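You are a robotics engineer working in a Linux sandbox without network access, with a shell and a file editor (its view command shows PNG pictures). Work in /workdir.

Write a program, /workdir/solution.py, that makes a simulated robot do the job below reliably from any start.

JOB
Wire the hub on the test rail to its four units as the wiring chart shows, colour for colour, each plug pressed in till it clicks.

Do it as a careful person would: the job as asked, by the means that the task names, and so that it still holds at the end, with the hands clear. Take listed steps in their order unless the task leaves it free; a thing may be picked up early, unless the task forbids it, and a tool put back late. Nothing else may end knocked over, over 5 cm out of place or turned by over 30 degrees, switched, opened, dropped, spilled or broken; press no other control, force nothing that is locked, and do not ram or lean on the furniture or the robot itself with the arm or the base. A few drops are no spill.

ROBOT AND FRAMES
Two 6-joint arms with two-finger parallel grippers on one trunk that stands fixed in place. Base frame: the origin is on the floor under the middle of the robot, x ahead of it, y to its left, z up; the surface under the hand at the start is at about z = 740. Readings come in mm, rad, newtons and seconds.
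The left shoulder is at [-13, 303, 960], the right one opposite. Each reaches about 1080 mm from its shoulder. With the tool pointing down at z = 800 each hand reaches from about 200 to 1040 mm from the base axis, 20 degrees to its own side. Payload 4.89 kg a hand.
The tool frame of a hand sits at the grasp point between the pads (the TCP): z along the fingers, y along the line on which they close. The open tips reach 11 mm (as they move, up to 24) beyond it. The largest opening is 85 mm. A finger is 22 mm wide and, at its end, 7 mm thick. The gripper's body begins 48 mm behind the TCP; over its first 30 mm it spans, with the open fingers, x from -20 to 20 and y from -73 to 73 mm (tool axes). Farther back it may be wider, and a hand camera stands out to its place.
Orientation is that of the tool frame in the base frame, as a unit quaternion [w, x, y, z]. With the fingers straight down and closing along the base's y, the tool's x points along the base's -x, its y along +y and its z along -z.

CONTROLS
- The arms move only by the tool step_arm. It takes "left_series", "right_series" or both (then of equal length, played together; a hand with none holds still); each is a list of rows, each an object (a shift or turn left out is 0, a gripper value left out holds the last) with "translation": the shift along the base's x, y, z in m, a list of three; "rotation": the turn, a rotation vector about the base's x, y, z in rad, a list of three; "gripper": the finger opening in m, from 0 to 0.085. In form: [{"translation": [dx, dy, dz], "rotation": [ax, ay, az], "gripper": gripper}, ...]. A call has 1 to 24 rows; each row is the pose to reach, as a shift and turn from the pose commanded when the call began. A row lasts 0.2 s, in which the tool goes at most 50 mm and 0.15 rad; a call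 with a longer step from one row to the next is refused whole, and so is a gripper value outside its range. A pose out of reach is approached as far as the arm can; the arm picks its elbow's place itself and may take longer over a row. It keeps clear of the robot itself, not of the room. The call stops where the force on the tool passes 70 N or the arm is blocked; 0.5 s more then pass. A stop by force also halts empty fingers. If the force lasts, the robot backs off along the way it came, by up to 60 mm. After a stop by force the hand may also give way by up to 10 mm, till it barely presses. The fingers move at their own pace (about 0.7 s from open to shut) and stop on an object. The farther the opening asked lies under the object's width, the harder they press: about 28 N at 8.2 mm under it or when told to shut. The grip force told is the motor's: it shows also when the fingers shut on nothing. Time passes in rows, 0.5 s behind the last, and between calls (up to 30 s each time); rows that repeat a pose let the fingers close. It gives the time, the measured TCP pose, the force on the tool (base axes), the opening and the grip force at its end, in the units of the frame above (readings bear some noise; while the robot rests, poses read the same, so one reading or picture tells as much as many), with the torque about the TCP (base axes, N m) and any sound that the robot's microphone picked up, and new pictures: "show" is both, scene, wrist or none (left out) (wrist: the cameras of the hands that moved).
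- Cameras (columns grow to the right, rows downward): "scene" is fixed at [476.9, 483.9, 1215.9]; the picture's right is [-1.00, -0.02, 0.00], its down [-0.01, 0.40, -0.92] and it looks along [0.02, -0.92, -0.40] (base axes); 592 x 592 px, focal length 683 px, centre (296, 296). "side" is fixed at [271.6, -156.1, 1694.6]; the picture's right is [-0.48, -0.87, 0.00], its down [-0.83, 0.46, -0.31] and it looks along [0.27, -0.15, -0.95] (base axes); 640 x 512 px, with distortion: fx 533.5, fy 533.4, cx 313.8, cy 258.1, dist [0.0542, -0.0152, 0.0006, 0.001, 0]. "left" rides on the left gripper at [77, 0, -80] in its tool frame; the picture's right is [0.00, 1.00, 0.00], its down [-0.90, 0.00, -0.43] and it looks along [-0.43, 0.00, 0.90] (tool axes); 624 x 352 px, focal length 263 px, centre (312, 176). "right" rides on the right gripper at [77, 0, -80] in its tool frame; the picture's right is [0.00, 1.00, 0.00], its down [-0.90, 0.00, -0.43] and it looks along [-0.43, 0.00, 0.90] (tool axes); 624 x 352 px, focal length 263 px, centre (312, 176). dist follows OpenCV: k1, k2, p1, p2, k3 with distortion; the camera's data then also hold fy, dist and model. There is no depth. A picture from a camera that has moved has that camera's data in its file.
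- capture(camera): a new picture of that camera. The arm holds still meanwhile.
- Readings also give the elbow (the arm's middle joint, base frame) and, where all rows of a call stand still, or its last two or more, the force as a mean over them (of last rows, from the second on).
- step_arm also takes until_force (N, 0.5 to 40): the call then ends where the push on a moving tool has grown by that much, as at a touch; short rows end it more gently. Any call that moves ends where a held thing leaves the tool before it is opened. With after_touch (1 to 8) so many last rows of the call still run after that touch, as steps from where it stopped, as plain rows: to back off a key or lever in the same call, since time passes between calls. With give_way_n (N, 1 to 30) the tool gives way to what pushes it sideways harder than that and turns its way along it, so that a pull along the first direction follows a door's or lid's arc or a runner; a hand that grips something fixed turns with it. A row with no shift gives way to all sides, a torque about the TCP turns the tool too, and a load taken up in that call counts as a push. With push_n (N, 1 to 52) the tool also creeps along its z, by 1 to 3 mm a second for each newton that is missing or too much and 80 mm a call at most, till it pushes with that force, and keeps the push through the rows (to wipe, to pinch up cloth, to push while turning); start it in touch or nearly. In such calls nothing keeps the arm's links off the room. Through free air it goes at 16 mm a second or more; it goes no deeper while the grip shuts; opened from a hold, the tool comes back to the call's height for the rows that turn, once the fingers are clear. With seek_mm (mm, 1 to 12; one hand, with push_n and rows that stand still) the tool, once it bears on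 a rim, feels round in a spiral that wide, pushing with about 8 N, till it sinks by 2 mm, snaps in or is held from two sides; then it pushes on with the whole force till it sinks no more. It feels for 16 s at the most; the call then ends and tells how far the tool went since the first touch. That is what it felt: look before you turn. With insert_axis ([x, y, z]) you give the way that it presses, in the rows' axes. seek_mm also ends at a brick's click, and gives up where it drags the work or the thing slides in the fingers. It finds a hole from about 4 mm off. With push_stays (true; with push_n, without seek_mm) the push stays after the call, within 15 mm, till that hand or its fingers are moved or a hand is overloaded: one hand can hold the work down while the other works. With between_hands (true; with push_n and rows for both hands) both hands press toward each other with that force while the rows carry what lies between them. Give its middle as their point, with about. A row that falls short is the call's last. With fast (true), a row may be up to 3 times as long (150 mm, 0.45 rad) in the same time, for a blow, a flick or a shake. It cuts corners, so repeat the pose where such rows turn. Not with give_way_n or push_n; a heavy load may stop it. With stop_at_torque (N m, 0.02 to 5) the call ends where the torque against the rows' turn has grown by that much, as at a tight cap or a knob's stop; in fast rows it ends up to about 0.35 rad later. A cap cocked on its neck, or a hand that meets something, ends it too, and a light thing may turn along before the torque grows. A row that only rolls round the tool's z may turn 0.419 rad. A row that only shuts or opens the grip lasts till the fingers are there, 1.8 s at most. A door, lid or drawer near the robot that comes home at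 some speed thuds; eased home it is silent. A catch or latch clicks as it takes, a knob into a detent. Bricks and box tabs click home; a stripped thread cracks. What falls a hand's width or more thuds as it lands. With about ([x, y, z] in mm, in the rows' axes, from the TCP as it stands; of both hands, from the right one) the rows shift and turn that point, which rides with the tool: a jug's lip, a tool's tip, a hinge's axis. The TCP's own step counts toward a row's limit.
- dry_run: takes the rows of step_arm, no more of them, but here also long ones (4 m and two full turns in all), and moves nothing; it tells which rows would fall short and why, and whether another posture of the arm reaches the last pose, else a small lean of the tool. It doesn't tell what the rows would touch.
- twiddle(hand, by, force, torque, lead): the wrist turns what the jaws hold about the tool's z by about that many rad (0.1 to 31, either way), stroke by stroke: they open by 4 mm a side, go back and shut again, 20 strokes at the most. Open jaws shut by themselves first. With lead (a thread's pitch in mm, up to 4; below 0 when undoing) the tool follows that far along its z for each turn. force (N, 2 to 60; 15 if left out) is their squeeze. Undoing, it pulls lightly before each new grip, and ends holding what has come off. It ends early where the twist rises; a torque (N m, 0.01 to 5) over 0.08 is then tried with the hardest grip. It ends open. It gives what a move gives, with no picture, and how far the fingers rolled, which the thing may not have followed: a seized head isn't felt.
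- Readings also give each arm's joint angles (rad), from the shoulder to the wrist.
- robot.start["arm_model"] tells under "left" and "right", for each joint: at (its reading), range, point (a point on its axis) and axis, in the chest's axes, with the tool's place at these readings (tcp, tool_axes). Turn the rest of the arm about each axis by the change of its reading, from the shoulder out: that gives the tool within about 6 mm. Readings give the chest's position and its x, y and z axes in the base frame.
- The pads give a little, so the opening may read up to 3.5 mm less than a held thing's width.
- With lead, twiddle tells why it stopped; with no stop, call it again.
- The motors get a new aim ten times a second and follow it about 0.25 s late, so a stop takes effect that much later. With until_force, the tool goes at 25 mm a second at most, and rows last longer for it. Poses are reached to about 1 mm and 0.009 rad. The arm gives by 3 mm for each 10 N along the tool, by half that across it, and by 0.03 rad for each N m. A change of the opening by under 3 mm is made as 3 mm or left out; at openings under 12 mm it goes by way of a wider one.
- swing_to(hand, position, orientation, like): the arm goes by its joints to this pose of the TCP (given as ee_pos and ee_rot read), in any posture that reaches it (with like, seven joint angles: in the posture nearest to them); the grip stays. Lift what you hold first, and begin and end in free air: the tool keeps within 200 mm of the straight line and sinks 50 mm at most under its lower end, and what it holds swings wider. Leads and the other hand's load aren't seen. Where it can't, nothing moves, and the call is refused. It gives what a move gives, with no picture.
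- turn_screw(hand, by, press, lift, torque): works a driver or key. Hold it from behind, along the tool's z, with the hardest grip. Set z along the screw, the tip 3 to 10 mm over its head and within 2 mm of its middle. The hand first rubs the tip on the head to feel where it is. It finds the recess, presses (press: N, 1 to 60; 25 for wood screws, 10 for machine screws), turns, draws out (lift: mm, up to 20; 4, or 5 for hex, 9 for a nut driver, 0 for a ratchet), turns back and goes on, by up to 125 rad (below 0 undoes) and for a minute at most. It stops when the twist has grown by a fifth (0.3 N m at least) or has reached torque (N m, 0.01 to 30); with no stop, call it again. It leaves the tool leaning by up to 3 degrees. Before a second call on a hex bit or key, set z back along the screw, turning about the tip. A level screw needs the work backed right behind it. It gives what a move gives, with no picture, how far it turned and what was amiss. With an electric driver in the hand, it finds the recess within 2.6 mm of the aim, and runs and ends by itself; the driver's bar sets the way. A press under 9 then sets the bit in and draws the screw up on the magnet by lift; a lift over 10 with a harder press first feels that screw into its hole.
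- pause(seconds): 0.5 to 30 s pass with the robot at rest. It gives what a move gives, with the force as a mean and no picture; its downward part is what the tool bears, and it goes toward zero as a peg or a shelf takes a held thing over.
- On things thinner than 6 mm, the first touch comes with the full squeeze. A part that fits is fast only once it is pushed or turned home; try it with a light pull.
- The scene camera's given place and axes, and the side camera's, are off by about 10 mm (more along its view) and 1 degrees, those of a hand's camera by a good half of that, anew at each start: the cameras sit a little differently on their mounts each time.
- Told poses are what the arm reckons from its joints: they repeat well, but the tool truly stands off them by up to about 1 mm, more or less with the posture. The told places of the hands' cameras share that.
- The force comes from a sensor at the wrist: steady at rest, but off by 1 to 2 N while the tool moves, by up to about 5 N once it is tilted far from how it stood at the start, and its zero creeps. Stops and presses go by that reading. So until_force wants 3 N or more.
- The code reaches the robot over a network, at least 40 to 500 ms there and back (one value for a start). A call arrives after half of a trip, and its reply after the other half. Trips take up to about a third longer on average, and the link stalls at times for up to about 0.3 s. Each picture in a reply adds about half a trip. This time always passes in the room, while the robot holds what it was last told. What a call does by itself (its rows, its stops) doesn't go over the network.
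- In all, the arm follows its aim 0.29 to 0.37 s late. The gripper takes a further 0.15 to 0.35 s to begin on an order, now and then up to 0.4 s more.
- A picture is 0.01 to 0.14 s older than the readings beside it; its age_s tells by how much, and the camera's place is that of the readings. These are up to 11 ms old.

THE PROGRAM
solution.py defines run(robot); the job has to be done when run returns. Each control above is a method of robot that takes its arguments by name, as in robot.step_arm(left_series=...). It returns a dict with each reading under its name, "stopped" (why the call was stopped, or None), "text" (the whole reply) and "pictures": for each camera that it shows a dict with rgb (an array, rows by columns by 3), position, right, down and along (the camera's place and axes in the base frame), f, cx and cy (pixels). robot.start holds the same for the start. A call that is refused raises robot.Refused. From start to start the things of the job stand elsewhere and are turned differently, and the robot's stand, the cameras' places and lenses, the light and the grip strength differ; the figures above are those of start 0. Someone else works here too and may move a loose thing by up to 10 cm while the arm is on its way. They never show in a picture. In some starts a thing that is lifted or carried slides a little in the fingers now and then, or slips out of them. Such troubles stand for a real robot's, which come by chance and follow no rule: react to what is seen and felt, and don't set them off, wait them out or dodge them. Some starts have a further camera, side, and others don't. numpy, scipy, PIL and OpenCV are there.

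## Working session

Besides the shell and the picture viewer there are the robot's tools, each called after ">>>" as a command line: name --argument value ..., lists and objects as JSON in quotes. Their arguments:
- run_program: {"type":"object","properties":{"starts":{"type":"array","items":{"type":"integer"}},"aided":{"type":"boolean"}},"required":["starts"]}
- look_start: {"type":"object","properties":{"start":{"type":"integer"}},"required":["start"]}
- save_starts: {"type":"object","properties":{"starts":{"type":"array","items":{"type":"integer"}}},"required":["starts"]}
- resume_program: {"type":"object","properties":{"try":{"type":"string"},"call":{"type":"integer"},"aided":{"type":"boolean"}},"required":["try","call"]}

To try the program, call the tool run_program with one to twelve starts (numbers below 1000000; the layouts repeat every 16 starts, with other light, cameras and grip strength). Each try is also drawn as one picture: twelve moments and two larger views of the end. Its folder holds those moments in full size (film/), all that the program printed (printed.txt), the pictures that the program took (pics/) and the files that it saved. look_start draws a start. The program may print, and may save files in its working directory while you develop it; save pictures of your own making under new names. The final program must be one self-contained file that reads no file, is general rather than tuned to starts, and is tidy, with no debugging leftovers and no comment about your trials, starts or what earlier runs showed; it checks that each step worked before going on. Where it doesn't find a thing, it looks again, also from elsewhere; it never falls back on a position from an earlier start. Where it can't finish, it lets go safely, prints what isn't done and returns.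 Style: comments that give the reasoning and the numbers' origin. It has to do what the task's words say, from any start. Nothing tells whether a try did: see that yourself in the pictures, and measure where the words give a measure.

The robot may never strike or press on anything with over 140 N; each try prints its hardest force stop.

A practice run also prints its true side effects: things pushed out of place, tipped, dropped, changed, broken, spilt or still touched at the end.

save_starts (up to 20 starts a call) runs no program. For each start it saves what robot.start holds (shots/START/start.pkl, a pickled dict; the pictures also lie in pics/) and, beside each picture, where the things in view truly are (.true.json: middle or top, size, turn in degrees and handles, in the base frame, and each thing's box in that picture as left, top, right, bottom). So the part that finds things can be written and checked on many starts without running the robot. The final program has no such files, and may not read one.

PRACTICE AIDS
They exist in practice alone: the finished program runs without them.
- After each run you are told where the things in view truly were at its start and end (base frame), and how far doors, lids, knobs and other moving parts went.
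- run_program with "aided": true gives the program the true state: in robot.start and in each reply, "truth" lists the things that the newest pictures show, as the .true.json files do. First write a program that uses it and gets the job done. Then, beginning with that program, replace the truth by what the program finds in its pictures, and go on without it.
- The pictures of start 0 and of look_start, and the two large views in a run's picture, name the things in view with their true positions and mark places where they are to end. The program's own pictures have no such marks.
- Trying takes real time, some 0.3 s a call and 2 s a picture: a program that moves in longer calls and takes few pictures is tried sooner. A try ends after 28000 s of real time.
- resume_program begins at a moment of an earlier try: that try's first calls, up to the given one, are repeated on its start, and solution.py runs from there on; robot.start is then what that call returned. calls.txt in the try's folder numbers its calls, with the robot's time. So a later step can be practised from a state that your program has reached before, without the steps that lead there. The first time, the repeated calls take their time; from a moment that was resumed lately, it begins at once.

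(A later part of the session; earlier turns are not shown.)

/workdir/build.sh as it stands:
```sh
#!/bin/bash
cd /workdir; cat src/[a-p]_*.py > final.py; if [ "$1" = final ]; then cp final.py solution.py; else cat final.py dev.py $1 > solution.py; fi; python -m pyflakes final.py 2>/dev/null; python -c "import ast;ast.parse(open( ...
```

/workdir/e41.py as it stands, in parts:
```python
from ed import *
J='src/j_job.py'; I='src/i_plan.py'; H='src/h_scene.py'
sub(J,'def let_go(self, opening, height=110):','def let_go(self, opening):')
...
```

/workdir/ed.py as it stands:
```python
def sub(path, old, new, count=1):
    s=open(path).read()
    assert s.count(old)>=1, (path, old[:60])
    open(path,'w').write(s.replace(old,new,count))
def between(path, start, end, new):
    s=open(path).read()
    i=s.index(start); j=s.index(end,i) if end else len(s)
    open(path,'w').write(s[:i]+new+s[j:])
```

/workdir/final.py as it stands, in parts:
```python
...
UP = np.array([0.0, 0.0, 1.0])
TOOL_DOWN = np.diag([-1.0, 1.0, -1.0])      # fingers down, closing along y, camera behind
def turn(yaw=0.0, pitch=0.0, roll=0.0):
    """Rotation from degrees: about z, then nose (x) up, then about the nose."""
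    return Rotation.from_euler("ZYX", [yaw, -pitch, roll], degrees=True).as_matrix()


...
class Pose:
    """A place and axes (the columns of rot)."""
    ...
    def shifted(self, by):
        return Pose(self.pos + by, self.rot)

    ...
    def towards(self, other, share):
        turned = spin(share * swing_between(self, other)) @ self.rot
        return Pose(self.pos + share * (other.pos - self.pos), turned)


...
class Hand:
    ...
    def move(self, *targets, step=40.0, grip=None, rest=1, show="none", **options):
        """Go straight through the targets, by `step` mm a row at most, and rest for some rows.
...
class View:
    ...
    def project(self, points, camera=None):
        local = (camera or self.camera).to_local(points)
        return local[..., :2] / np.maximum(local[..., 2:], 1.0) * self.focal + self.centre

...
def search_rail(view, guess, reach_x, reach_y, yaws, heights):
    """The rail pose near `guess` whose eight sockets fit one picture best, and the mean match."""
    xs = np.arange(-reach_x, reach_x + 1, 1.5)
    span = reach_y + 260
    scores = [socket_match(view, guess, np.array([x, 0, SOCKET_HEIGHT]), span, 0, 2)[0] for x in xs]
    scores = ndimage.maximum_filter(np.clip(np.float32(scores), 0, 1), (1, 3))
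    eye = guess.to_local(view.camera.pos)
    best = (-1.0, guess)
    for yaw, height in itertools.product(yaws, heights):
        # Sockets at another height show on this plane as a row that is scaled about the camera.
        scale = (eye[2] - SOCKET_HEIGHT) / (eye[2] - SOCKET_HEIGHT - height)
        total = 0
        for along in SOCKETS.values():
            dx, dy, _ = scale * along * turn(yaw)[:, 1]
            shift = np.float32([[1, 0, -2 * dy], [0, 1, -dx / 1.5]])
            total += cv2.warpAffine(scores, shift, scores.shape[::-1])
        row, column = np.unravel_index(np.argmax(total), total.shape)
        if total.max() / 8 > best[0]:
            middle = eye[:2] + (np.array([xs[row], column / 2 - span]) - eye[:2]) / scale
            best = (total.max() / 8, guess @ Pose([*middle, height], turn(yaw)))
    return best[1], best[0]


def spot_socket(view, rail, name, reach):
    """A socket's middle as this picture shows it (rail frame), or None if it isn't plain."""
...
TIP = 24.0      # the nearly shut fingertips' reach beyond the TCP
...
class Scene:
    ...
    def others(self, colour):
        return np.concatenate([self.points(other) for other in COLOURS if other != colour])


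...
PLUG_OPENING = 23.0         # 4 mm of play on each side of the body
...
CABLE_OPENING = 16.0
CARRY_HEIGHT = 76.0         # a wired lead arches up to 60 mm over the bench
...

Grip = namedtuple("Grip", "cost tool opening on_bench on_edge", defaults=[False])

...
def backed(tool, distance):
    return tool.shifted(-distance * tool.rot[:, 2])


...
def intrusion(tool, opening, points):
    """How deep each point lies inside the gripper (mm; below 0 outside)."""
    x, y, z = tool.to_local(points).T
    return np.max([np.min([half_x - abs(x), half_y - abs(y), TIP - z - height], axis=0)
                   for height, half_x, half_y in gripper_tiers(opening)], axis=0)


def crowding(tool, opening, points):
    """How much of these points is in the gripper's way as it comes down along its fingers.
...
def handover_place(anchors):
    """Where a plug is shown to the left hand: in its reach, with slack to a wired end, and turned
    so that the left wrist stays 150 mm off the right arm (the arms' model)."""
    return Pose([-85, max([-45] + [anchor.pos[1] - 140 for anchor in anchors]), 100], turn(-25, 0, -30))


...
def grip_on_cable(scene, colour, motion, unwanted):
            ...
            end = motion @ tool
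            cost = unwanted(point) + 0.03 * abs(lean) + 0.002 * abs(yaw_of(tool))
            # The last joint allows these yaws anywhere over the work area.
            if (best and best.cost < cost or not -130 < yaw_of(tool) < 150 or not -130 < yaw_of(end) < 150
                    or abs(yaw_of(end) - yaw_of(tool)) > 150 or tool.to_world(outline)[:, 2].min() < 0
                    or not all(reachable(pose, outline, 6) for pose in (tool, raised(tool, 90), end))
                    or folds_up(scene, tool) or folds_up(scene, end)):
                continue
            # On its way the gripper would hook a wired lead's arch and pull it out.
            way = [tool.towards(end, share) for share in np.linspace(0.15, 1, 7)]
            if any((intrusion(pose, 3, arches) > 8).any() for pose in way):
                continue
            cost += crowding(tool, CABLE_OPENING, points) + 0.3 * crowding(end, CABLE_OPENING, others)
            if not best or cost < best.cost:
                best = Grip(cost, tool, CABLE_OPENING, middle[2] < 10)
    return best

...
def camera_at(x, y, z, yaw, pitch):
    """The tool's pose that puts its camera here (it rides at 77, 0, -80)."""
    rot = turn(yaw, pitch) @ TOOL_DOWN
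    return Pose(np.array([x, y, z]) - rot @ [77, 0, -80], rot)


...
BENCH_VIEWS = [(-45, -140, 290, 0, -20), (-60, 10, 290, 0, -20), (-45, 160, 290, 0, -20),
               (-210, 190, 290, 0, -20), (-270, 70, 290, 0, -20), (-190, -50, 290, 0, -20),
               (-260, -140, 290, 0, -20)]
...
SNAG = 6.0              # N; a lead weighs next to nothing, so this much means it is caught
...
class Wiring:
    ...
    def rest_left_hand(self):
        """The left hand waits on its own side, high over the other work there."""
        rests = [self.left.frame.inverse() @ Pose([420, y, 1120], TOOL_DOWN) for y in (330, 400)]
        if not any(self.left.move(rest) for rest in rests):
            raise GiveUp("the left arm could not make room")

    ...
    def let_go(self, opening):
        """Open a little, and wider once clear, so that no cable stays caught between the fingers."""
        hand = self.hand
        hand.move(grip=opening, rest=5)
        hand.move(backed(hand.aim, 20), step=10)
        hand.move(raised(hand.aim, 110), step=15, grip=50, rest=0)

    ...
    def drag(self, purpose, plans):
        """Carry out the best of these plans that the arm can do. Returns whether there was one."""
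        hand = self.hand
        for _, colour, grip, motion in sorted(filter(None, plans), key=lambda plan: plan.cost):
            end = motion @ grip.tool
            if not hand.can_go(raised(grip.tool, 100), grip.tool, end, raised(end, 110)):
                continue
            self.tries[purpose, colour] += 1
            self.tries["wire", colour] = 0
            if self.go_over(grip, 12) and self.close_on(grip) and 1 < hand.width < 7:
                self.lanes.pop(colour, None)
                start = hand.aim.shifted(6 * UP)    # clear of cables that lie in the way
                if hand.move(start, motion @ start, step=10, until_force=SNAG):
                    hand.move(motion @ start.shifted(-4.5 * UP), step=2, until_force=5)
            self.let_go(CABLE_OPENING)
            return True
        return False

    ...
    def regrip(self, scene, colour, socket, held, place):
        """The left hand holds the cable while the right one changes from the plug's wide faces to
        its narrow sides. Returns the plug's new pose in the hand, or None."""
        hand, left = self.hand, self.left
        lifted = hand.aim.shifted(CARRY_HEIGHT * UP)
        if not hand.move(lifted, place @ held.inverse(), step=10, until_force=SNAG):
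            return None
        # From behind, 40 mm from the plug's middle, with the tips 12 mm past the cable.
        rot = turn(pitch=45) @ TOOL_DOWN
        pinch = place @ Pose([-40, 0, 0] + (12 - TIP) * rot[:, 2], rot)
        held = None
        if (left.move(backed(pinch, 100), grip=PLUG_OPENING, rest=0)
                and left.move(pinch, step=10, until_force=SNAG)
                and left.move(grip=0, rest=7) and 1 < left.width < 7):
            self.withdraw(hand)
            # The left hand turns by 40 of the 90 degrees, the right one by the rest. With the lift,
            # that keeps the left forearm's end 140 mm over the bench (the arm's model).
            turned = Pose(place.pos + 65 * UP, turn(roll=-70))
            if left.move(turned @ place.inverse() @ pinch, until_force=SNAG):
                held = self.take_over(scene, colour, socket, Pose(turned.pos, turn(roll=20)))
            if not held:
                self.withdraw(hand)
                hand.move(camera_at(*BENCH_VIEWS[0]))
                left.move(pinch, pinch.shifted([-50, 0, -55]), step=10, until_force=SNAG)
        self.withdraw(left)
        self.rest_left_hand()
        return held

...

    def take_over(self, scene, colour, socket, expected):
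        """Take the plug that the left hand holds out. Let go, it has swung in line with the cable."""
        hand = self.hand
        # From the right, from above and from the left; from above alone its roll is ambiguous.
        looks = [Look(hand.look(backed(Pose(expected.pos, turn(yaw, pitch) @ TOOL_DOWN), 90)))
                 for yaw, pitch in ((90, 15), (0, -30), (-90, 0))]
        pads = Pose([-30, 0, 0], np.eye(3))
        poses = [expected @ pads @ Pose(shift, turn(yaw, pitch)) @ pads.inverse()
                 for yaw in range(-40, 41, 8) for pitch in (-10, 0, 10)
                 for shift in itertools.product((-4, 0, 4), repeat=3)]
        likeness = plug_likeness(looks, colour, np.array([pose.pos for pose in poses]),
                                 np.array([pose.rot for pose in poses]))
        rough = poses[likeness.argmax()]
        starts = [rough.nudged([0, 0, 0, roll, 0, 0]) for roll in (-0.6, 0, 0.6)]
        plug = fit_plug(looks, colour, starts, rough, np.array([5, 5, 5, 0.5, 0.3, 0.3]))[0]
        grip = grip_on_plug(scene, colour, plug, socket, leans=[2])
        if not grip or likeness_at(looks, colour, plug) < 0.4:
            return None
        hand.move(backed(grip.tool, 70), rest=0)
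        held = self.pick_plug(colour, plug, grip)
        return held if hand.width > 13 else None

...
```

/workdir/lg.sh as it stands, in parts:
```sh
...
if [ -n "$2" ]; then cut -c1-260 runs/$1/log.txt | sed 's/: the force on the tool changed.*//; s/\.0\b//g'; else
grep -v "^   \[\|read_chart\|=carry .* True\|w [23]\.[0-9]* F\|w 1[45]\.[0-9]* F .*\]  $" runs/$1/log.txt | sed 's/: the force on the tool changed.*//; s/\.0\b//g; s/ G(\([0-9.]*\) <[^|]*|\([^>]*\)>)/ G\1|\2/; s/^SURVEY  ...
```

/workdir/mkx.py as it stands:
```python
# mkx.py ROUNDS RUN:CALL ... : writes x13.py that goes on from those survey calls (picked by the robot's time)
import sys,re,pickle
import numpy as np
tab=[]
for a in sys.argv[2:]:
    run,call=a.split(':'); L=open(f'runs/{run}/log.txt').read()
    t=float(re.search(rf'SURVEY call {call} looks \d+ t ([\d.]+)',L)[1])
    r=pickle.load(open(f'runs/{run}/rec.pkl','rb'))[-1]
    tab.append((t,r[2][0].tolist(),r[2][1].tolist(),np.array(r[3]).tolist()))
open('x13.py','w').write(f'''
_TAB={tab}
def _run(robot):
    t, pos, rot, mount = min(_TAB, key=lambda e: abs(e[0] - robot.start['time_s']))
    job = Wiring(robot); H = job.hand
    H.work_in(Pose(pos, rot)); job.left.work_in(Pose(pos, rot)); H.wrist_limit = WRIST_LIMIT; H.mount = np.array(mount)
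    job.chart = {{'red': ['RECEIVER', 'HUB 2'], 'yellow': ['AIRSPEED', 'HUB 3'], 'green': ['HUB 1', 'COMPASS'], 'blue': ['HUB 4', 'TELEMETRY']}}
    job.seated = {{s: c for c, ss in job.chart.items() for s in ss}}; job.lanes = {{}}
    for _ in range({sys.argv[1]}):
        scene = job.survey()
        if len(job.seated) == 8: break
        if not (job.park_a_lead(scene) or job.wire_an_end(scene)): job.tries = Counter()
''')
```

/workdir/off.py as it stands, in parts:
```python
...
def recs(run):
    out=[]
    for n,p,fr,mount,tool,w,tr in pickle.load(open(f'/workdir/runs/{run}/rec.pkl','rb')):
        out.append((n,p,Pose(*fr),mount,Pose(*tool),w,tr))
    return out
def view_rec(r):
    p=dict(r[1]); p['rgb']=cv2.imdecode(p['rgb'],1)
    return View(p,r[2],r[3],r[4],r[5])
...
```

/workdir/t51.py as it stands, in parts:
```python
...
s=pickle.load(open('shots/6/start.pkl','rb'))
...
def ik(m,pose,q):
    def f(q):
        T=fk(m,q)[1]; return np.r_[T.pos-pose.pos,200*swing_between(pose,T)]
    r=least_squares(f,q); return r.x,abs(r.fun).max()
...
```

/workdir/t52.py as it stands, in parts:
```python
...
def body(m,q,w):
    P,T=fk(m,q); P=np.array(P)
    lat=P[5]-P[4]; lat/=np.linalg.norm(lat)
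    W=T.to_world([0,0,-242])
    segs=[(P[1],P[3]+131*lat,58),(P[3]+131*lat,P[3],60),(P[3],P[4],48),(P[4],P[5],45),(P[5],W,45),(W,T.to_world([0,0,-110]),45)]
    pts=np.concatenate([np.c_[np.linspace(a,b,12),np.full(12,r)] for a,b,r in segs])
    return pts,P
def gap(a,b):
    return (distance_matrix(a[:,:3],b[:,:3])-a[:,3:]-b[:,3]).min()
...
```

```bash
cd /workdir; python sm.py 042 | cut -c1-900; tail -14 runs/042_start166/log.txt | cut -c1-200; for s in 134 182 102; do tail -8 runs/042_start$s/log.txt | grep "call" | cut -c1-150; done
```

```text
042_start102 d d d d y>AIR! y>H3! r>H2! d r>REC! d POP LOST Er>REC regrip take_over! g>H1! g>COM! Eb>TEL regrip take_over SHORT SHORT SHORT THUD 725.
042_start118 d d d d r>H2! d free:r free:r r>REC! d POP LOST r>RECxxxxx! g>H1! g>COM! y>AIR! y>H3! free:b Eb>TEL regrip take_over! free:b b>H4[pick] b>H4xxxxxxx SHORT SHORT free:b free:b b>H4!18 1119
042_start134 d d d d r>H2! d free:r free:r r>REC! d g>H1! g>COM! y>AIR! y>H3! Eb>TEL(2.8) regrip take_over SHORT SHORT SHORT THUD 640.
042_start150 d d d d r>H2! d r>REC(3.2)! d g>H1! g>COM! y>AIR! y>H3! Eb>TEL regrip take_over[pick] free:b b>TEL[carry] b>TEL! free:b LOST free:b POP b>H4! free:b~ free:b~ lay_anew POP LOST lay_anew~ lay_anew~ lay_anew~ lay_anew~ 1035
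042_start166 d d d d y>AIR! y>H3! r>H2!21 d r>REC! d g>H1! g>COM! Eb>TEL regrip take_over SHORT SHORT SHORT SHORT THUD 590.
042_start182 d d d d r>H2! d r>REC! d g>H1! g>COM! y>AIR! y>H3! free:b Eb>TEL regrip take_over SHORT SHORT SHORT SHORT THUD 620.
042_start198 d d d d y>AIR! y>H3! g>H1! g>COM! free:r r>H2! d free:r r>REC[pick] r>REC[pick] free:r r>REC(4.1)[pick] r>REC(4.8)[pick] free:r r>REC(3.2)[pick] r>RECx[line] d free:r~ lay_anew POP LOST Eb>TEL regrip take_over r>REC[cannot]~ free:r free:b free:b r>REC! free:r free:r free:r free:r free:r lay_anew POP LOST lay_anew[cannot]~ Er>H2 regrip take_over! free:r free:r free:r r>REC(4.6)! lay_anew b>TEL!18 1514
042_start6 d d d d y>AIR! y>H3! r>H2! d d r>REC!20 g>H1! g>COM! free:b Eb>TEL Eb>TEL free:b Eb>TEL(3.0) Eb>TEL(4.2) lay_anew d POP LOST free:r LOST free:r free:r r>H2(4.8) POP[line] LOST d y>H3(3.0) POPxxxxxxx y>H3x! r>REC! free:r Er>H2 regrip take_over! Eb>TEL regrip take_overx[line] d LOST free:r~ free:r~ lay_anew POP LOST b>TELxxxxxx[line] r>REC[pick] Er>REC regrip take_over d POP LOST g>COM! r>REC! 1934
  =pick_plug 349 <-2.0,1.9,18.4|-180,-36,-108>
 >regrip 349  blue TELEMETRY <-2.0,0.0,18.4|0,36,0> <-85.0,-45.0,100.0|-25,-0,-30>
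    call L 354 t 868.90 <-127.4,-21.2,107.5|2,38,-39> w 2.90 F [0.7, -2.0, 0.6]  
 >take_over 357  blue TELEMETRY <-85.0,-45.0,165.0|0,-0,20>
    call 368 t 905.40 <-94.2,-34.0,184.6|8,2,-31> w 15.70 F [-0.4, 0.4, 0.2]  
  =pick_plug 368 <-6.6,0.4,23.9|0,-2,-13>
 <take_over <-6.6,0.4,23.9|0,-2,-13>
    call L 370 t 910.30 <-172.6,-11.2,257.3|-137,-14,-105> w 20.00 F [-16.3, -12.5, -23.9] SHORT 
    call L 371 t 911.30 <-172.3,-9.1,257.7|-138,-15,-106> w 20.00 F [-13.7, -15.4, -24.9] SHORT 
    call L 372 t 912.30 <-172.3,-9.1,257.7|-138,-15,-106> w 20.00 F [-13.4, -15.2, -25.0] SHORT 
 >put_down 372
    call 374 t 914.40 <-82.6,-29.2,200.4|5,-0,-31> w 15.70 F [13.7, 11.7, 24.5] SHORT 
    call 375 t 916.60 <-82.6,-28.9,200.1|6,-1,-31> w 23.20 F [13.3, 12.1, 24.5]  thud
END real 590.46 MB 281 grip [36.50]
    call L 407 t 986.50 <-167.3,-1.4,261.4|-137,-14,-104> w 17.20 F [-9.9, 12.0, -43.1] SHORT 
    call L 408 t 987.40 <-167.4,-1.4,261.5|-137,-14,-104> w 17.20 F [-10.2, 11.9, -43.4] SHORT 
    call 410 t 989.40 <-89.5,-34.0,205.5|8,-4,-22> w 15.60 F [6.0, -14.9, 43.0] SHORT 
    call 411 t 991.50 <-89.0,-34.1,205.8|8,-3,-22> w 23.10 F [5.6, -14.4, 43.2]  thud
    call L 393 t 942.20 <-171.8,-10.6,254.0|-137,-14,-105> w 20.00 F [-18.5, -4.1, -26.0] SHORT 
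    call L 394 t 943.10 <-171.6,-9.0,254.1|-137,-14,-105> w 20.00 F [-17.9, -6.4, -26.1] SHORT 
    call L 395 t 944.00 <-171.4,-8.2,254.2|-137,-14,-105> w 20.00 F [-17.7, -7.4, -26.0] SHORT 
    call 397 t 946.00 <-85.3,-26.3,197.1|6,-1,-33> w 15.60 F [13.6, 9.6, 21.3] SHORT 
    call 398 t 948.30 <-84.9,-26.6,197.4|6,-1,-33> w 23.20 F [14.0, 10.1, 21.3]  thud
    call L 422 t 1145.50 <-168.4,13.1,281.2|-138,-15,-107> w 24.00 F [-2.6, 11.0, -12.1] SHORT 
    call L 423 t 1146.60 <-168.8,14.0,283.8|-138,-15,-106> w 24.80 F [0.5, 7.9, -7.6] SHORT 
    call 425 t 1149.10 <-93.2,-37.2,190.1|7,1,-23> w 15.60 F [-1.0, -6.6, 5.6] SHORT 
    call 426 t 1151.60 <-92.6,-38.3,191.8|8,1,-21> w 23.20 F [-0.4, -2.9, -0.1] SHORT thud
```

```bash
cd /workdir; for f in runs/04[12]_*/log.txt; do grep -B5 -A5 ">take_over" $f | grep -E ">wire|call|<take_over|=pick_plug .* None|take_over None" | sed 's/ t [0-9.]*//; s/F \[.*//' | tr '\n' ' ' | sed 's/>wire/\n>wire/g; s/call L [0-9]* <[^>]*>/L/g; s/call [0-9]* <[^|]*|/|/g; s/G([0-9.]* <[^|]*/G/g; s/  */ /g' | cut -c1-220; done; echo; sed -n '/>take_over/,$p' runs/042_start150/log.txt | cut -c1-170 | head -60
```

```text
 
>wire 112 blue <-143.9,-111.5,8.3|72,-4,90> HUB 4 G|63,-38,-15> EDGE) |63,-38,-15> w 10.00 L w 2.90 |22,4,25> w 15.60 <take_over <-6.7,0.4,24.1|-0,-2,-12> 
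 
>wire 270 red <-141.6,179.4,9.5|56,-11,-89> RECEIVER G|66,-45,17> EDGE) |65,-45,16> w 10.00 L w 2.80 |-1,-3,-5> w 15.20 <take_over <-5.9,0.0,16.2|0,-1,0> 
>wire 393 blue <-160.7,30.3,9.2|-23,3,72> TELEMETRY G|-23,-32,0> EDGE) |-22,-32,-0> w 10.00 L w 2.80 |6,2,-24> w 15.60 <take_over <-6.2,0.5,24.3|0,-2,-13> L w 24.00 L w 24.80 
 
>wire 494 blue <-149.2,148.7,8.2|29,1,74> TELEMETRY G|21,-33,-14> EDGE) |21,-33,-14> w 10.00 L w 3.20 |4,2,-12> w 16.00 <take_over <-6.6,0.5,23.6|0,-2,-14> 
 
>wire 376 blue <-171.3,107.0,8.5|14,5,80> TELEMETRY G|14,-30,0> EDGE) |13,-30,-0> w 9.90 L w 2.90 |6,2,-28> w 15.60 <take_over <-6.6,0.4,23.5|0,-2,-13> L w 17.20 L w 17.20 
 
>wire 338 blue <-173.6,97.0,9.4|8,4,75> TELEMETRY G|0,-30,-14> EDGE) |1,-30,-14> w 9.90 L w 2.70 |8,1,-36> w 0.00 =pick_plug 365 None SURVEY call 383 looks 122 cpu 3 seated 6 
 
>wire 340 blue <-180.6,111.6,9.7|5,4,76> TELEMETRY G|5,-31,0> EDGE) |5,-31,0> w 9.90 L w 2.90 |8,2,-31> w 15.70 <take_over <-6.6,0.4,23.9|0,-2,-13> L w 20.00 L w 20.00 
 
>wire 363 blue <-156.2,94.4,9.2|13,6,73> TELEMETRY G|5,-28,-14> EDGE) |5,-28,-14> w 10.00 L w 2.80 |8,1,-34> w 15.60 <take_over <-6.5,0.4,23.8|0,-1,-12> L w 20.00 L w 20.00 
 
>wire 549 blue <-197.8,108.2,7.7|13,-0,88> TELEMETRY G|5,-35,-15> EDGE) |5,-35,-15> w 10.00 L w 2.90 |2,-0,-28> w 10.00 SURVEY call 594 looks 205 cpu 5 seated 4 
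>wire 819 red <-196.3,-22.7,9.8|60,10,74> HUB 2 G|60,-25,-0> EDGE) |60,-25,0> w 10.00 L w 2.90 |4,-3,1> w 15.10 <take_over <-6.3,0.0,16.2|0,-3,0> 
 
>wire 886 red <-163.7,91.2,8.0|-33,-1,82> HUB 2 G|-33,-36,-0> EDGE) |-34,-36,-0> w 9.90 L w 3.00 |4,1,-2> w 14.80 <take_over <-7.1,0.0,16.6|0,-2,0> 
>wire 939 blue <-270.4,111.1,11.2|-19,-11,-60> TELEMETRY G|-10,-45,17> EDGE) |-10,-45,17> w 9.90 L w 1.90 |7,-19,9> w 15.20 <take_over <-6.6,0.4,23.6|-0,-1,-11> 
>wire 1185 red <-193.9,101.4,11.0|-27,14,-49> RECEIVER G|-13,-18,24> EDGE) |-12,-18,24> w 9.90 L w 3.00 SURVEY call 1222 looks 428 cpu 5 seated 4 |9,-15,-0> w 2.70 

 >take_over 354  blue TELEMETRY <-85.0,-45.0,165.0|0,-0,20>
    call 365 t 955.70 <-96.2,-31.6,185.1|8,1,-36> w 0.00 F [-0.9, 1.3, 1.1]  
  =pick_plug 365 None
 >put_down 372 <-0.0,-140.0,188.5|-0,-20,-0> <-128.5,121.5,96.2|0,-30,-14>
SURVEY call 383 looks 122 t 1000.60 cpu 3 seated 6  
   [b [<-140.5,48.6,5.0|51,-0,0> <-123.9,-34.6,14.2|-21,8,71>]]
 >free_plug 383  blue <-140.5,48.6,5.0|51,-0,0>
 >drag 384 G(0.6 <-168.3,13.6,26.3|52,-15,-0>)
    call 390 t 1019.60 <-168.4,14.2,25.4|52,-15,-0> w 2.70 F [-0.5, 0.7, 0.6]  
SURVEY call 403 looks 129 t 1047.50 cpu 3 seated 6  
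   [b [<-171.7,20.7,5.0|48,-0,0> <-153.2,-40.8,9.0|-8,2,78>]]
 >wire 403  blue <-171.7,20.7,5.0|48,-0,0> TELEMETRY G(2.4 <-181.5,19.6,28.7|49,2,-16>)
    call 412 t 1067.90 <-181.5,19.3,27.1|49,2,-15> w 15.60 F [-0.6, -0.0, 1.0]  
  =pick_plug 412 <-6.6,0.4,23.2|0,-2,-12>
    call 413 t 1071.90 <-181.8,7.4,98.7|47,2,-15> w 0.00 F [-0.8, 0.3, 0.2]  10 : the held thing left the tool; the comm 
  =carry 413 False
 >put_down 413 <-181.9,7.5,99.1|47,2,-15> <-197.8,30.7,99.1|49,2,-16>
SURVEY call 424 looks 137 t 1094.40 cpu 3 seated 6  
   [b [<-158.4,26.8,5.0|46,-0,0> <-149.8,-37.1,9.1|-16,2,76>]]
 >wire 424  blue <-158.4,26.8,5.0|46,-0,0> TELEMETRY G(2.4 <-168.3,26.1,28.7|46,2,-16>)
    call 433 t 1115.00 <-168.0,26.2,27.2|46,2,-15> w 16.00 F [-0.7, 0.0, 0.8]  
  =pick_plug 433 <-6.3,0.4,23.3|0,-2,-12>
  =carry 436 True
  =line_up 437 [<-6.4,0.5,23.0|0,1,-12> <-13.9,-200.5,76.9|-0,-1,-12>]
  =press 447 CLICK -6.4:3 -5.9:6 -5.4:9 -3.9:10 -3.5:12 -0.7:8 yz [0.3, 0.4] [-0.2, -0.6] w 15.60
SURVEY call 458 looks 146 t 1177.00 cpu 2 seated 7  
   [b [<-133.3,-276.9,9.1|-117,-12,-88>]]
 >free_plug 458  blue <-133.3,-276.9,9.1|-117,-12,-88>
 >drag 459 G(1.0 <-116.5,-238.9,35.0|71,-30,-0>)
    call 464 t 1193.20 <-115.8,-238.2,34.8|71,-30,0> w 2.70 F [-1.3, 0.9, 1.0]  
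SURVEY call 483 looks 153 t 1246.70 cpu 7 seated 6 LOST 
   [b [<-24.7,-92.8,9.8|-117,8,44> <-11.1,-197.9,54.0|-31,2,-0>]]
 >free_plug 483  blue <-11.1,-197.9,54.0|-31,2,-0>
 >drag 484 G(0.6 <-40.4,-179.3,69.2|-42,15,0>)
    call 489 t 1263.10 <-40.9,-179.5,69.5|-42,15,-0> w 2.70 F [-0.8, 0.3, 0.4]  pop
SURVEY call 502 looks 166 t 1294.80 cpu 3 seated 6  
   [b [<-153.6,-171.1,7.1|-82,-1,-16> <-79.3,-93.0,10.2|-167,11,44>]]
 >wire 502  blue <-153.6,-171.1,7.1|-82,-1,-16> HUB 4 G(0.2 <-148.3,-163.2,28.8|-82,1,-16>)
    call 510 t 1314.20 <-149.3,-164.1,26.4|-81,1,-17> w 15.30 F [-0.4, 1.5, 1.7]  
  =pick_plug 510 <-6.5,0.0,20.1|0,-3,0>
  =carry 512 True
  =line_up 513 [<-6.3,0.1,20.2|0,-2,0> <-14.8,-51.1,74.3|0,2,0>]
  =press 524 CLICK -7.1:2 -6.2:5 -5.7:7 -4.3:9 -3.8:11 -3.3:14 -0.2:8 yz [0.2, 0.6] [-0.6, -2.1] w 15.00
SURVEY call 535 looks 175 t 1372.20 cpu 2 seated 7  
   [b [<-92.6,-59.2,8.5|-178,6,-73>]]
 >free_plug 535  blue <-92.6,-59.2,8.5|-178,6,-73>
 <free_plug False
 >free_plug 535  blue <-92.6,-59.2,8.5|-178,6,-73>
 <free_plug False
 >lay_anew 535  blue
    call 543 t 1389.70 <-19.7,-51.4,70.1|0,12,-0> w 15.30 F [-0.7, 0.9, 0.5]  
  =pick_plug 543 <-8.3,0.0,17.9|0,-11,0>
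    call 544 t 1392.80 <-33.2,-51.5,68.9|0,12,-0> w 15.00 F [-0.3, 0.3, -0.2]  pop
 >put_down 544 <-39.5,-51.1,99.5|0,12,0> <-241.2,180.0,310.5|0,12,0> <-201.2,180.0,40.5|0,12,0>
SURVEY call 566 looks 183 t 1466.40 cpu 7 seated 6 LOST 
   [b [<-190.1,134.4,10.4|-79,-30,2>]]
 >drag 567 G(0.7 <-178.0,197.5,36.9|38,-15,0>)
    call 572 t 1483.50 <-178.6,197.5,36.6|38,-15,-0> w 2.40 F [-1.0, 0.6, 0.2]  
SURVEY call 591 looks 196 t 1533.10 cpu 4 seated 6  
   [b []]
```

```bash
cd /workdir; sed -n '/seated 6/,$p' runs/042_start6/log.txt | cut -c1-150 | head -52; echo ......; sed -n '/seated 5/,$p' runs/042_start198/log.txt | cut -c1-150 | head -64
```

```text
SURVEY call 373 looks 130 t 929.50 cpu 8 seated 6  
   [b [<-89.0,92.8,20.5|-90,11,-88> <-95.8,91.4,10.0|-91,-3,-80>]]
 >free_plug 373  blue <-89.0,92.8,20.5|-90,11,-88>
 >drag 374 G(1.0 <-93.1,136.6,27.5|-88,15,0>)
    call 379 t 949.40 <-93.8,136.4,27.9|-87,15,-0> w 4.90 F [1.1, -0.5, -1.9]  
SURVEY call 398 looks 143 t 993.30 cpu 6 seated 6  
   [b [<-170.2,107.7,18.9|-91,15,-87>]]
 >wire 398  blue <-170.2,107.7,18.9|-91,15,-87> TELEMETRY G(1.8 <-170.3,101.8,32.6|-91,-20,0> EDGE)
    call 406 t 1013.10 <-170.3,101.7,33.2|-92,-20,-0> w 15.20 F [-0.1, 0.8, 2.4]  
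  =pick_plug 406 <1.3,-2.0,14.6|180,-31,94>
SURVEY call 423 looks 157 t 1053.30 cpu 7 seated 6  
   [b [<-170.6,108.5,19.2|-96,16,-86>]]
 >wire 423  blue <-170.6,108.5,19.2|-96,16,-86> TELEMETRY G(1.8 <-171.1,102.8,32.9|-96,-19,0> EDGE)
    call 431 t 1072.80 <-171.7,101.9,33.5|-96,-19,-0> w 15.20 F [-0.3, 1.0, 3.3]  
  =pick_plug 431 <-0.0,-2.0,17.7|-180,-33,95>
SURVEY call 448 looks 171 t 1111.90 cpu 7 seated 6  
   [b [<-171.1,109.0,19.0|-97,16,-87>]]
 >free_plug 448  blue <-171.1,109.0,19.0|-97,16,-87>
 >drag 449 G(0.6 <-170.1,146.7,26.3|86,15,0>)
    call 455 t 1131.90 <-170.3,146.9,26.5|86,15,0> w 4.90 F [0.3, 0.8, 1.1]  
SURVEY call 468 looks 184 t 1162.00 cpu 2 seated 6  
   [b [<-212.0,75.7,19.2|-80,16,89> <-212.1,85.6,8.2|-69,10,83>]]
 >wire 468  blue <-212.0,75.7,19.2|-80,16,89> TELEMETRY G(3.0 <-213.4,69.6,32.7|-73,-18,12> EDGE)
    call 476 t 1179.60 <-213.5,68.9,32.7|-73,-18,12> w 15.20 F [0.4, 1.1, 3.2]  
  =pick_plug 476 <1.6,1.9,13.0|180,-37,-107>
SURVEY call 487 looks 192 t 1202.50 cpu 2 seated 6  
   [b [<-211.3,76.5,19.8|-80,16,87> <-213.5,85.4,8.1|-81,-6,85>]]
 >wire 487  blue <-211.3,76.5,19.8|-80,16,87> TELEMETRY G(4.2 <-210.4,71.0,33.6|-80,-19,0> EDGE)
    call 495 t 1220.40 <-209.9,70.5,34.2|-81,-19,-0> w 15.20 F [-0.0, 0.4, 3.4]  
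  =pick_plug 495 <2.1,2.0,12.7|-180,-34,-96>
SURVEY call 512 looks 200 t 1259.10 cpu 7 seated 6  
   [b [<-210.7,77.0,19.6|-81,17,86>]]
 >lay_anew 512  blue
    call 520 t 1279.00 <-212.9,91.1,32.1|-81,19,0> w 9.90 F [1.4, -0.9, -2.1]  
  =pick_plug 520 <-8.1,2.0,13.8|-180,1,-96>
 >put_down 520 <-216.5,112.7,98.7|-80,19,0> <-237.3,180.0,311.0|-0,2,0> <-197.3,180.0,41.0|-0,2,0>
SURVEY call 542 looks 214 t 1346.10 cpu 8 seated 6  
   [b [<-195.9,180.0,10.7|-23,-11,-59> <-129.3,151.8,7.0|-130,4,-89>]]
 >drag 543 G(5.0 <-117.1,208.1,26.3|-18,15,0>)
    call 549 t 1365.30 <-117.1,208.7,26.3|-18,15,0> w 3.00 F [0.9, -0.2, -0.8]  
    call 550 t 1374.10 <-300.3,170.9,32.8|42,15,0> w 3.00 F [2.3, 0.2, 0.1]  pop
SURVEY call 568 looks 227 t 1414.80 cpu 8 seated 5 LOST 
   [r [<-82.7,35.7,9.4|-49,-10,66>]] [b [<-309.5,94.9,10.4|8,-9,-56> <-196.3,106.1,8.9|-84,9,89>]]
 >free_plug 568  red <-82.7,35.7,9.4|-49,-10,66>
 >drag 569 G(1.5 <-130.0,83.9,33.7|-45,-15,0>)
    call 574 t 1433.10 <-129.8,83.3,33.2|-45,-15,-0> w 2.70 F [0.1, 0.5, 1.1]  
    call 575 t 1437.90 <-210.6,107.0,40.2|-42,-15,0> w 2.70 F [2.8, -0.0, 1.1]  12 : the force on the tool changed by as mu 
SURVEY call 592 looks 240 t 1480.30 cpu 15 seated 4 LOST 
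   [r [<-124.8,68.5,13.0|-44,-9,42>]] [y [<-10.5,-12.6,54.1|-19,-1,-1>]] [b [<-308.8,94.2,11.1|9,-9,-58> <-199.2,127.9,8.9|-79,-7,76>]]
 >free_plug 592  red <-124.8,68.5,13.0|-44,-9,42>
 >drag 593 G(0.7 <-155.8,96.1,34.4|-35,-15,0>)
    call 598 t 1501.20 <-156.2,96.7,34.3|-35,-15,0> w 2.70 F [0.0, 0.5, 0.6]  
......
SURVEY call 282 looks 88 t 676.70 cpu 3 seated 5  
   [r [<-9.6,-55.7,5.0|-6,-0,0>]] [b [<-139.3,128.9,9.1|62,-11,-20> <-165.4,123.4,9.6|104,-1,50>]]
 >drag 283 G(2.1 <-185.2,-17.0,26.3|-39,-15,-0>)
    call 289 t 693.90 <-185.5,-16.9,26.1|-39,-15,-0> w 3.10 F [-0.3, -0.4, 0.3]  
SURVEY call 302 looks 95 t 726.50 cpu 6 seated 5  
   [r [<-305.1,-122.2,8.7|-145,0,22>]] [b [<-185.1,-32.6,8.1|8,-10,-12> <-198.4,-13.7,10.8|67,6,67>]]
 >free_plug 302  red <-305.1,-122.2,8.7|-145,0,22>
 >drag 303 G(0.7 <-268.8,-97.5,26.3|36,15,0>)
    call 309 t 747.40 <-268.6,-97.7,25.6|36,15,0> w 3.10 F [-0.1, -0.4, 0.6]  
SURVEY call 322 looks 102 t 775.50 cpu 6 seated 5  
   [r [<-212.7,-129.9,7.4|-97,-1,9>]] [b [<-179.6,15.4,7.6|46,-7,-8> <-202.2,25.1,10.0|97,5,64>]]
 >wire 322  red <-212.7,-129.9,7.4|-97,-1,9> RECEIVER G(2.3 <-209.1,-123.2,30.8|-97,1,-7>)
    call 330 t 796.20 <-208.5,-121.8,33.8|-96,1,-7> w 0.00 F [-0.1, -0.1, 5.9]  2 : the held thing left the tool; the comma 
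  =pick_plug 330 None
SURVEY call 341 looks 110 t 819.40 cpu 5 seated 5  
   [r [<-217.2,-129.6,7.2|-99,-0,10>]] [b [<-178.8,15.9,7.1|47,-7,-7> <-202.1,25.6,10.0|97,5,67>]]
 >wire 341  red <-217.2,-129.6,7.2|-99,-0,10> RECEIVER G(2.3 <-213.7,-122.8,30.6|-99,2,-6>)
    call 349 t 839.40 <-213.2,-121.7,33.6|-98,2,-6> w 0.00 F [-0.8, -0.1, 6.2]  2 : the held thing left the tool; the comma 
  =pick_plug 349 None
SURVEY call 360 looks 118 t 862.80 cpu 6 seated 5  
   [r [<-218.5,-129.2,7.6|-101,-1,11>]] [b [<-178.6,15.9,7.9|46,-8,-7> <-201.8,25.7,10.4|98,4,68>]]
 >free_plug 360  red <-218.5,-129.2,7.6|-101,-1,11>
 >drag 361 G(1.0 <-209.8,-84.7,26.3|82,-15,0>)
    call 367 t 884.20 <-210.1,-85.0,25.9|82,-15,0> w 3.10 F [0.0, -0.1, 0.4]  
SURVEY call 380 looks 125 t 912.30 cpu 5 seated 5  
   [r [<-169.8,-136.3,7.6|-77,-1,12>]] [b [<-173.9,7.4,6.3|66,-5,-0> <-204.4,14.7,9.5|111,6,84>]]
 >wire 380  red <-169.8,-136.3,7.6|-77,-1,12> RECEIVER G(4.1 <-169.8,-129.4,31.2|-77,0,-4>)
    call 388 t 932.10 <-169.5,-127.9,33.7|-77,0,-4> w 0.00 F [-0.5, 0.1, 4.4]  3 : the held thing left the tool; the comma 
  =pick_plug 388 None
SURVEY call 399 looks 133 t 955.40 cpu 4 seated 5  
   [r [<-172.4,-137.1,7.4|-79,-1,11>]] [b [<-173.0,8.4,6.5|65,-6,-0> <-203.8,14.6,9.2|111,5,87>]]
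 >wire 399  red <-172.4,-137.1,7.4|-79,-1,11> RECEIVER G(4.8 <-172.1,-130.0,30.9|-79,1,-4>)
    call 407 t 973.70 <-171.8,-128.7,33.6|-78,1,-4> w 0.00 F [-0.9, 0.2, 4.2]  3 : the held thing left the tool; the comma 
  =pick_plug 407 None
SURVEY call 418 looks 141 t 996.50 cpu 5 seated 5  
   [r [<-171.0,-137.0,7.5|-78,-2,10>]] [b [<-172.5,8.9,6.5|65,-6,0> <-203.6,14.3,8.9|111,4,89>]]
 >free_plug 418  red <-171.0,-137.0,7.5|-78,-2,10>
 >drag 419 G(1.2 <-180.2,-89.3,26.6|-78,30,0>)
    call 425 t 1017.90 <-179.7,-89.8,26.4|-78,30,-0> w 3.10 F [1.0, 0.4, 0.7]  
SURVEY call 438 looks 148 t 1048.10 cpu 5 seated 5  
   [r [<-258.7,-37.6,6.7|-88,-4,2>]] [b [<-184.9,61.9,6.9|23,-8,0> <-220.9,109.6,8.9|83,-1,76>]]
 >wire 438  red <-258.7,-37.6,6.7|-88,-4,2> RECEIVER G(3.2 <-253.6,-31.6,30.0|-87,-2,-13>)
    call 446 t 1067.70 <-251.7,-30.7,34.0|-87,-2,-13> w 0.00 F [0.1, 0.8, 6.6]  2 : the held thing left the tool; the comma 
  =pick_plug 446 None
SURVEY call 457 looks 156 t 1090.30 cpu 5 seated 5  
   [r [<-261.2,-38.3,6.6|-90,-3,4>]] [b [<-183.8,62.5,7.0|22,-8,-0> <-218.4,108.2,8.6|81,-1,80>]]
 >wire 457  red <-261.2,-38.3,6.6|-90,-3,4> RECEIVER G(2.1 <-256.7,-32.0,29.9|-90,-1,-11>)
    call 465 t 1110.60 <-257.3,-31.1,29.9|-89,-0,-11> w 16.10 F [-0.4, -0.3, -0.1]  
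  =pick_plug 465 <-6.7,0.5,23.7|0,-2,-14>
  =carry 467 True
  =line_up 468 [<-6.6,0.6,23.7|0,-1,-14> <-14.9,210.2,77.5|0,1,-14>]
  =press 480 miss 3.7:3 yz [0.1, -0.4] [0.7, 1.6] w 0.00
  =line_up 482 [None None]
 >put_down 482 <-34.3,215.7,99.3|0,1,-14> <-242.9,-32.7,99.5|-90,-1,-11>
SURVEY call 499 looks 166 t 1192.90 cpu 11 seated 5  
   [r [<-9.0,148.5,11.8|-35,-14,58>]] [b [<-84.8,140.8,15.4|-23,-3,-20> <-81.4,162.6,10.5|34,-2,78>]]
 >drag 500 G(1.1 <-238.6,151.0,26.6|90,30,0>)
    call 505 t 1214.90 <-238.9,151.7,25.7|90,30,-0> w 2.40 F [-1.7, -0.3, 2.6]  
SURVEY call 518 looks 179 t 1244.90 cpu 6 seated 5  
   [r [<-300.4,159.6,10.5|176,5,65>]] [b [<-195.0,119.1,10.5|-40,-2,-5> <-176.5,134.1,9.5|-1,3,68>]]
 >free_plug 518  red <-300.4,159.6,10.5|176,5,65>
 <free_plug False
 >lay_anew 518  red
    call 526 t 1263.60 <-19.1,17.5,69.8|-0,12,0> w 14.80 F [-0.0, -0.3, 0.5]  
```

```bash
cd /workdir; cat > t57.py <<'EOF'
from off import *
import sys
R=recs(sys.argv[1]); c=np.array([float(x) for x in sys.argv[2].split(',')]); h=int(sys.argv[3]); ims=[]
for n in sys.argv[4:]:
        v=view_rec(R[int(n)]); p=v.project(c).astype(int)
        im=cv2.copyMakeBorder(np.uint8(v.rgb[...,::-1]),300,300,300,300,0)[p[1]+300-h:p[1]+300+h,p[0]+300-h:p[0]+300+h]
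        im=cv2.resize(im,(520,520),interpolation=cv2.INTER_CUBIC); cv2.putText(im,n,(5,25),0,.8,(0,255,255),2); ims.append(im)
cv2.imwrite('v/a.png',np.hstack(ims))
EOF
python t57.py 042_start198 -170,10,5 55 9 12 13; cp v/a.png v/b.png; python t57.py 042_start198 -213,-130,7 28 102 108 109; python - <<'EOF'
import cv2,numpy as np
cv2.imwrite('/workdir/v/a.png',np.vstack([cv2.imread('/workdir/v/b.png'),cv2.imread('/workdir/v/a.png')]))
EOF
```

```text
(no output)
```

View /workdir/v/a.png

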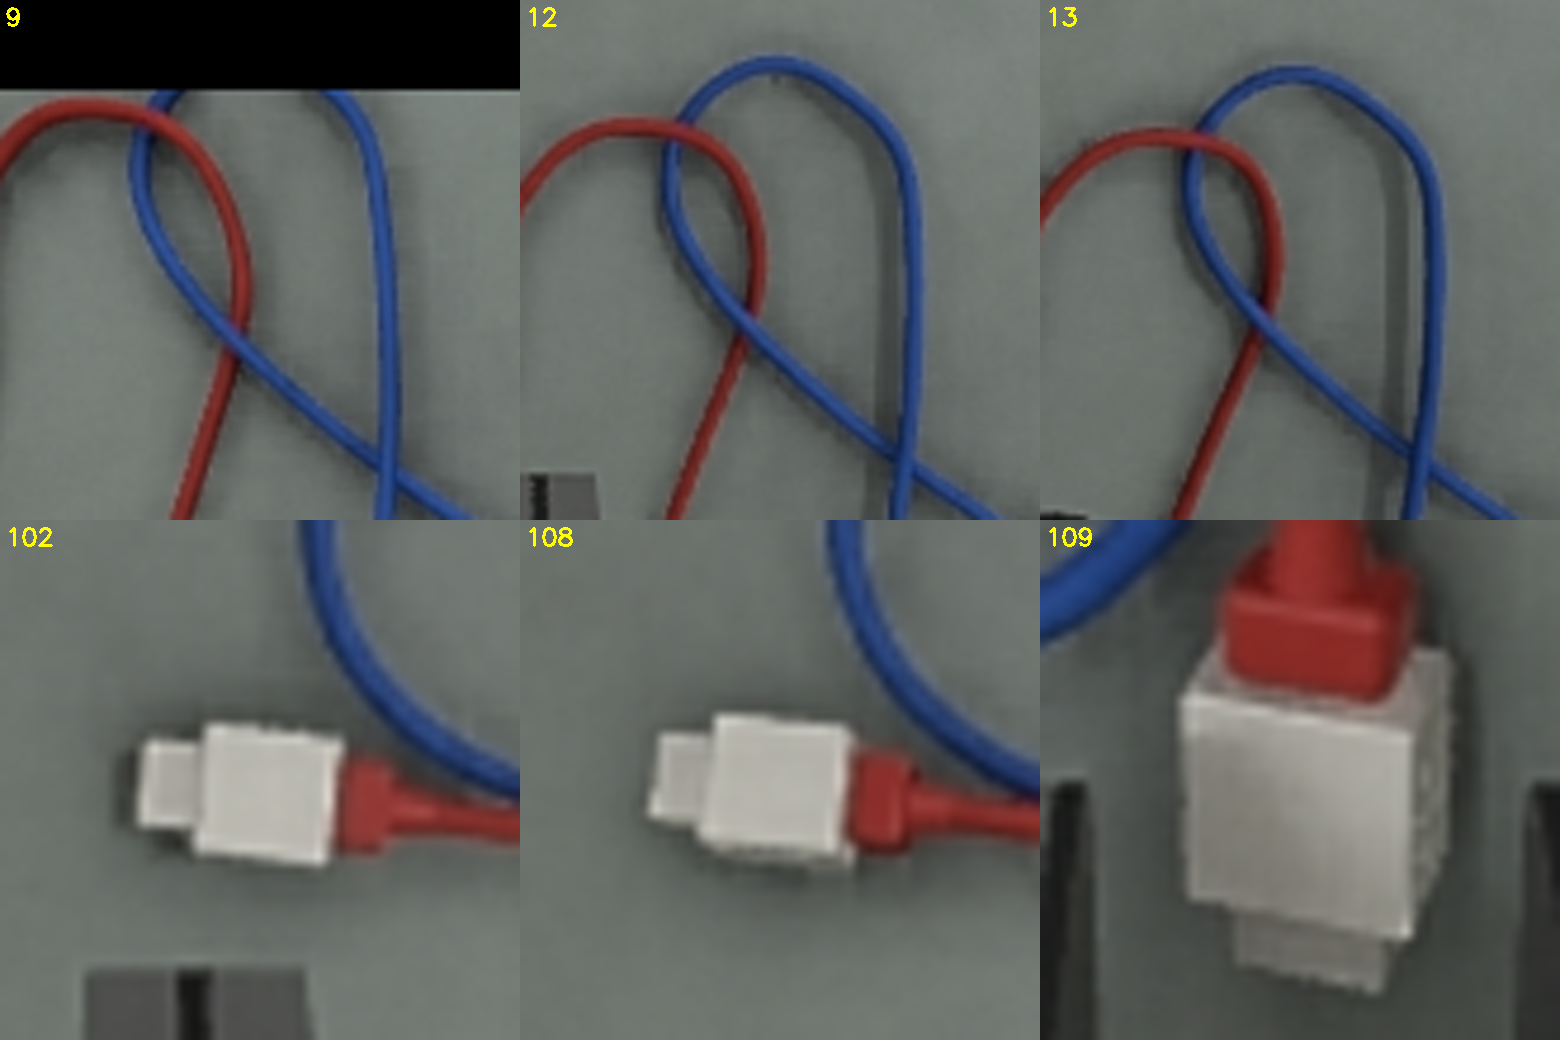

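```bash
cd /workdir; cat > e42.py <<'EOF'
from ed import *
J='src/j_job.py'; I='src/i_plan.py'; H='src/h_scene.py'
sub(I,'turn(-25, 0, -30))','turn(-25, 0, -5))')
sub(I,'''Grip = namedtuple("Grip", "cost tool opening on_bench on_edge", defaults=[False])''',
'''Grip = namedtuple("Grip", "cost tool opening on_bench on_edge lift", defaults=[False, 0])''')
between(I,'''            # On its way the gripper would hook''','''    return best


def flat_motion''','''            # The cable is lifted just clear of others. But where the gripper would then hook a wired
            # lead's arch and pull it out, it has to go over the top, and the lead may be caught.
            way = [tool.towards(end, share) for share in np.linspace(0.15, 1, 7)]
            hooks = any((intrusion(pose, 3, arches) > 8).any() for pose in way)
            cost += crowding(tool, CABLE_OPENING, points) + 0.3 * crowding(end, CABLE_OPENING, others)
            if not best or cost + 4 * hooks < best.cost:
                lift = max(6, hooks * (CARRY_HEIGHT - middle[2]))
                best = Grip(cost + 4 * hooks, tool, CABLE_OPENING, middle[2] < 10, lift=lift)
''')
between(J,'''                start = hand.aim.shifted(6 * UP)''','''            self.let_go(CABLE_OPENING)''','''                start, end = hand.aim, motion @ hand.aim
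                if hand.move(start.shifted(grip.lift * UP), end.shifted(grip.lift * UP), end.shifted(6 * UP),
                             step=10, until_force=SNAG):
                    hand.move(end.shifted(1.5 * UP), step=2, until_force=5)
''')
between(J,'''        # From behind, 40 mm from''','''    def take_over''','''        # From behind and from the left, 40 mm from the plug's middle, the tips 12 mm past the cable.
        rot = turn(pitch=45) @ TOOL_DOWN
        behind = Pose([-40, 0, 0] + (12 - TIP) * rot[:, 2], rot)
        pinch, held = place @ Pose(np.zeros(3), turn(roll=-25)) @ behind, None
        if (left.move(backed(pinch, 100), grip=PLUG_OPENING, rest=0)
                and left.move(pinch, step=10, until_force=SNAG)
                and left.move(grip=0, rest=7) and 1 < left.width < 7):
            self.withdraw(hand, 45)
            # Let go, the plug turns by about 30 degrees as the cable settles in the pinch, and the left
            # hand adds 40. With the lift, its forearm's end stays 140 mm over the bench.
            shown = place.pos + 65 * UP
            if left.move(Pose(shown, turn(roll=-70)) @ behind, until_force=SNAG):
                held = self.take_over(scene, colour, socket, Pose(shown, turn(roll=15)))
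            if not held:
                self.withdraw(hand, 45)
                hand.move(camera_at(*BENCH_VIEWS[0]))
                left.move(pinch, pinch.shifted([-50, 0, -55]), step=10, until_force=SNAG)
        self.withdraw(left, 140)
        self.rest_left_hand()
        return held

    @staticmethod
    def withdraw(hand, distance):
        """Open one hand and take it back and then up, clear of the other one and what that holds."""
        back = backed(hand.aim, distance)
        hand.move(grip=PLUG_OPENING, rest=5)
        hand.move(back, back.shifted(100 * UP), step=15, rest=0)

''')
EOF
python e42.py; ./build.sh; awk 'length>110' final.py; cat > t58.py <<'EOF'
exec(open('t52.py').read().split("def rate")[0])
def chk(railx,y):
    rail=Pose([railx,-270,740],np.eye(3))
    place=Pose([-85,y,100],turn(-25,0,-5)); rot=turn(pitch=45)@TOOL_DOWN
    behind=Pose([-40,0,0]+(12-TIP)*rot[:,2],rot); pinch=place@Pose(np.zeros(3),turn(roll=-25))@behind
    r1=place@Pose([12,0,15],turn(pitch=-35)@TOOL_DOWN); shown=place.pos+65*UP
    l2=Pose(shown,turn(roll=-70))@behind; r2=Pose(shown,turn(roll=0))@Pose([-6,0,20],TOOL_DOWN)
    out=[]
    for name,l,r in [('pre',backed(pinch,100),r1),('pinch',pinch,r1),('back',pinch,backed(r1,45).shifted(100*UP)),('two',l2,r2),('off',backed(l2,140),r2),('up',backed(l2,140).shifted(100*UP),r2),('abort',backed(pinch,140).shifted(100*UP),r1),('low',backed(pinch.shifted([-50,0,-55]),140).shifted(100*UP),camera_at(*BENCH_VIEWS[0]))]:
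        ql,el=ik(L,rail@l,np.radians([55,50,0,70,150,120,50])); qr,er=ik(Rm,rail@r,np.radians([0,20,0,80,80,90,0]))
        bl,Pl=body(L,ql,0); br,Pr=body(Rm,qr,0)
        out.append('%s %d%s(z%d)'%(name,gap(bl,br),'!' if max(el,er)>.5 else '',(bl[:,2]-bl[:,3]).min()-740))
    print(railx,y,*out)
for x in (686,786):
    for y in (-45,65): chk(x,y)
EOF
python t58.py | tail
```

```text
686 -45 pre 192(z162) pinch 116(z128) back 193(z128) two 86(z81) off 196(z115) up 139(z162) abort 160(z162) low 161(z162)
686 65 pre 192(z162) pinch 116(z129) back 193(z129) two 86(z81) off 197(z115) up 154(z162) abort 221(z162) low 245(z162)
786 -45 pre 192(z162) pinch 116(z129) back 193(z129) two 86(z81) off 197(z115) up 139(z162) abort 156(z162) low 174(z162)
786 65 pre 192(z162) pinch 116(z129) back 193(z129) two 86(z81) off 197(z115) up 152(z162) abort 203(z162) low 260(z162)
```

```bash
cd /workdir; grep SURVEY runs/042_start166/log.txt | tail -1; python mkx.py 5 042_start166:340; ./build.sh x13.py
```

```text
SURVEY call 340 looks 104 t 825.40 cpu 2 seated 6  
```

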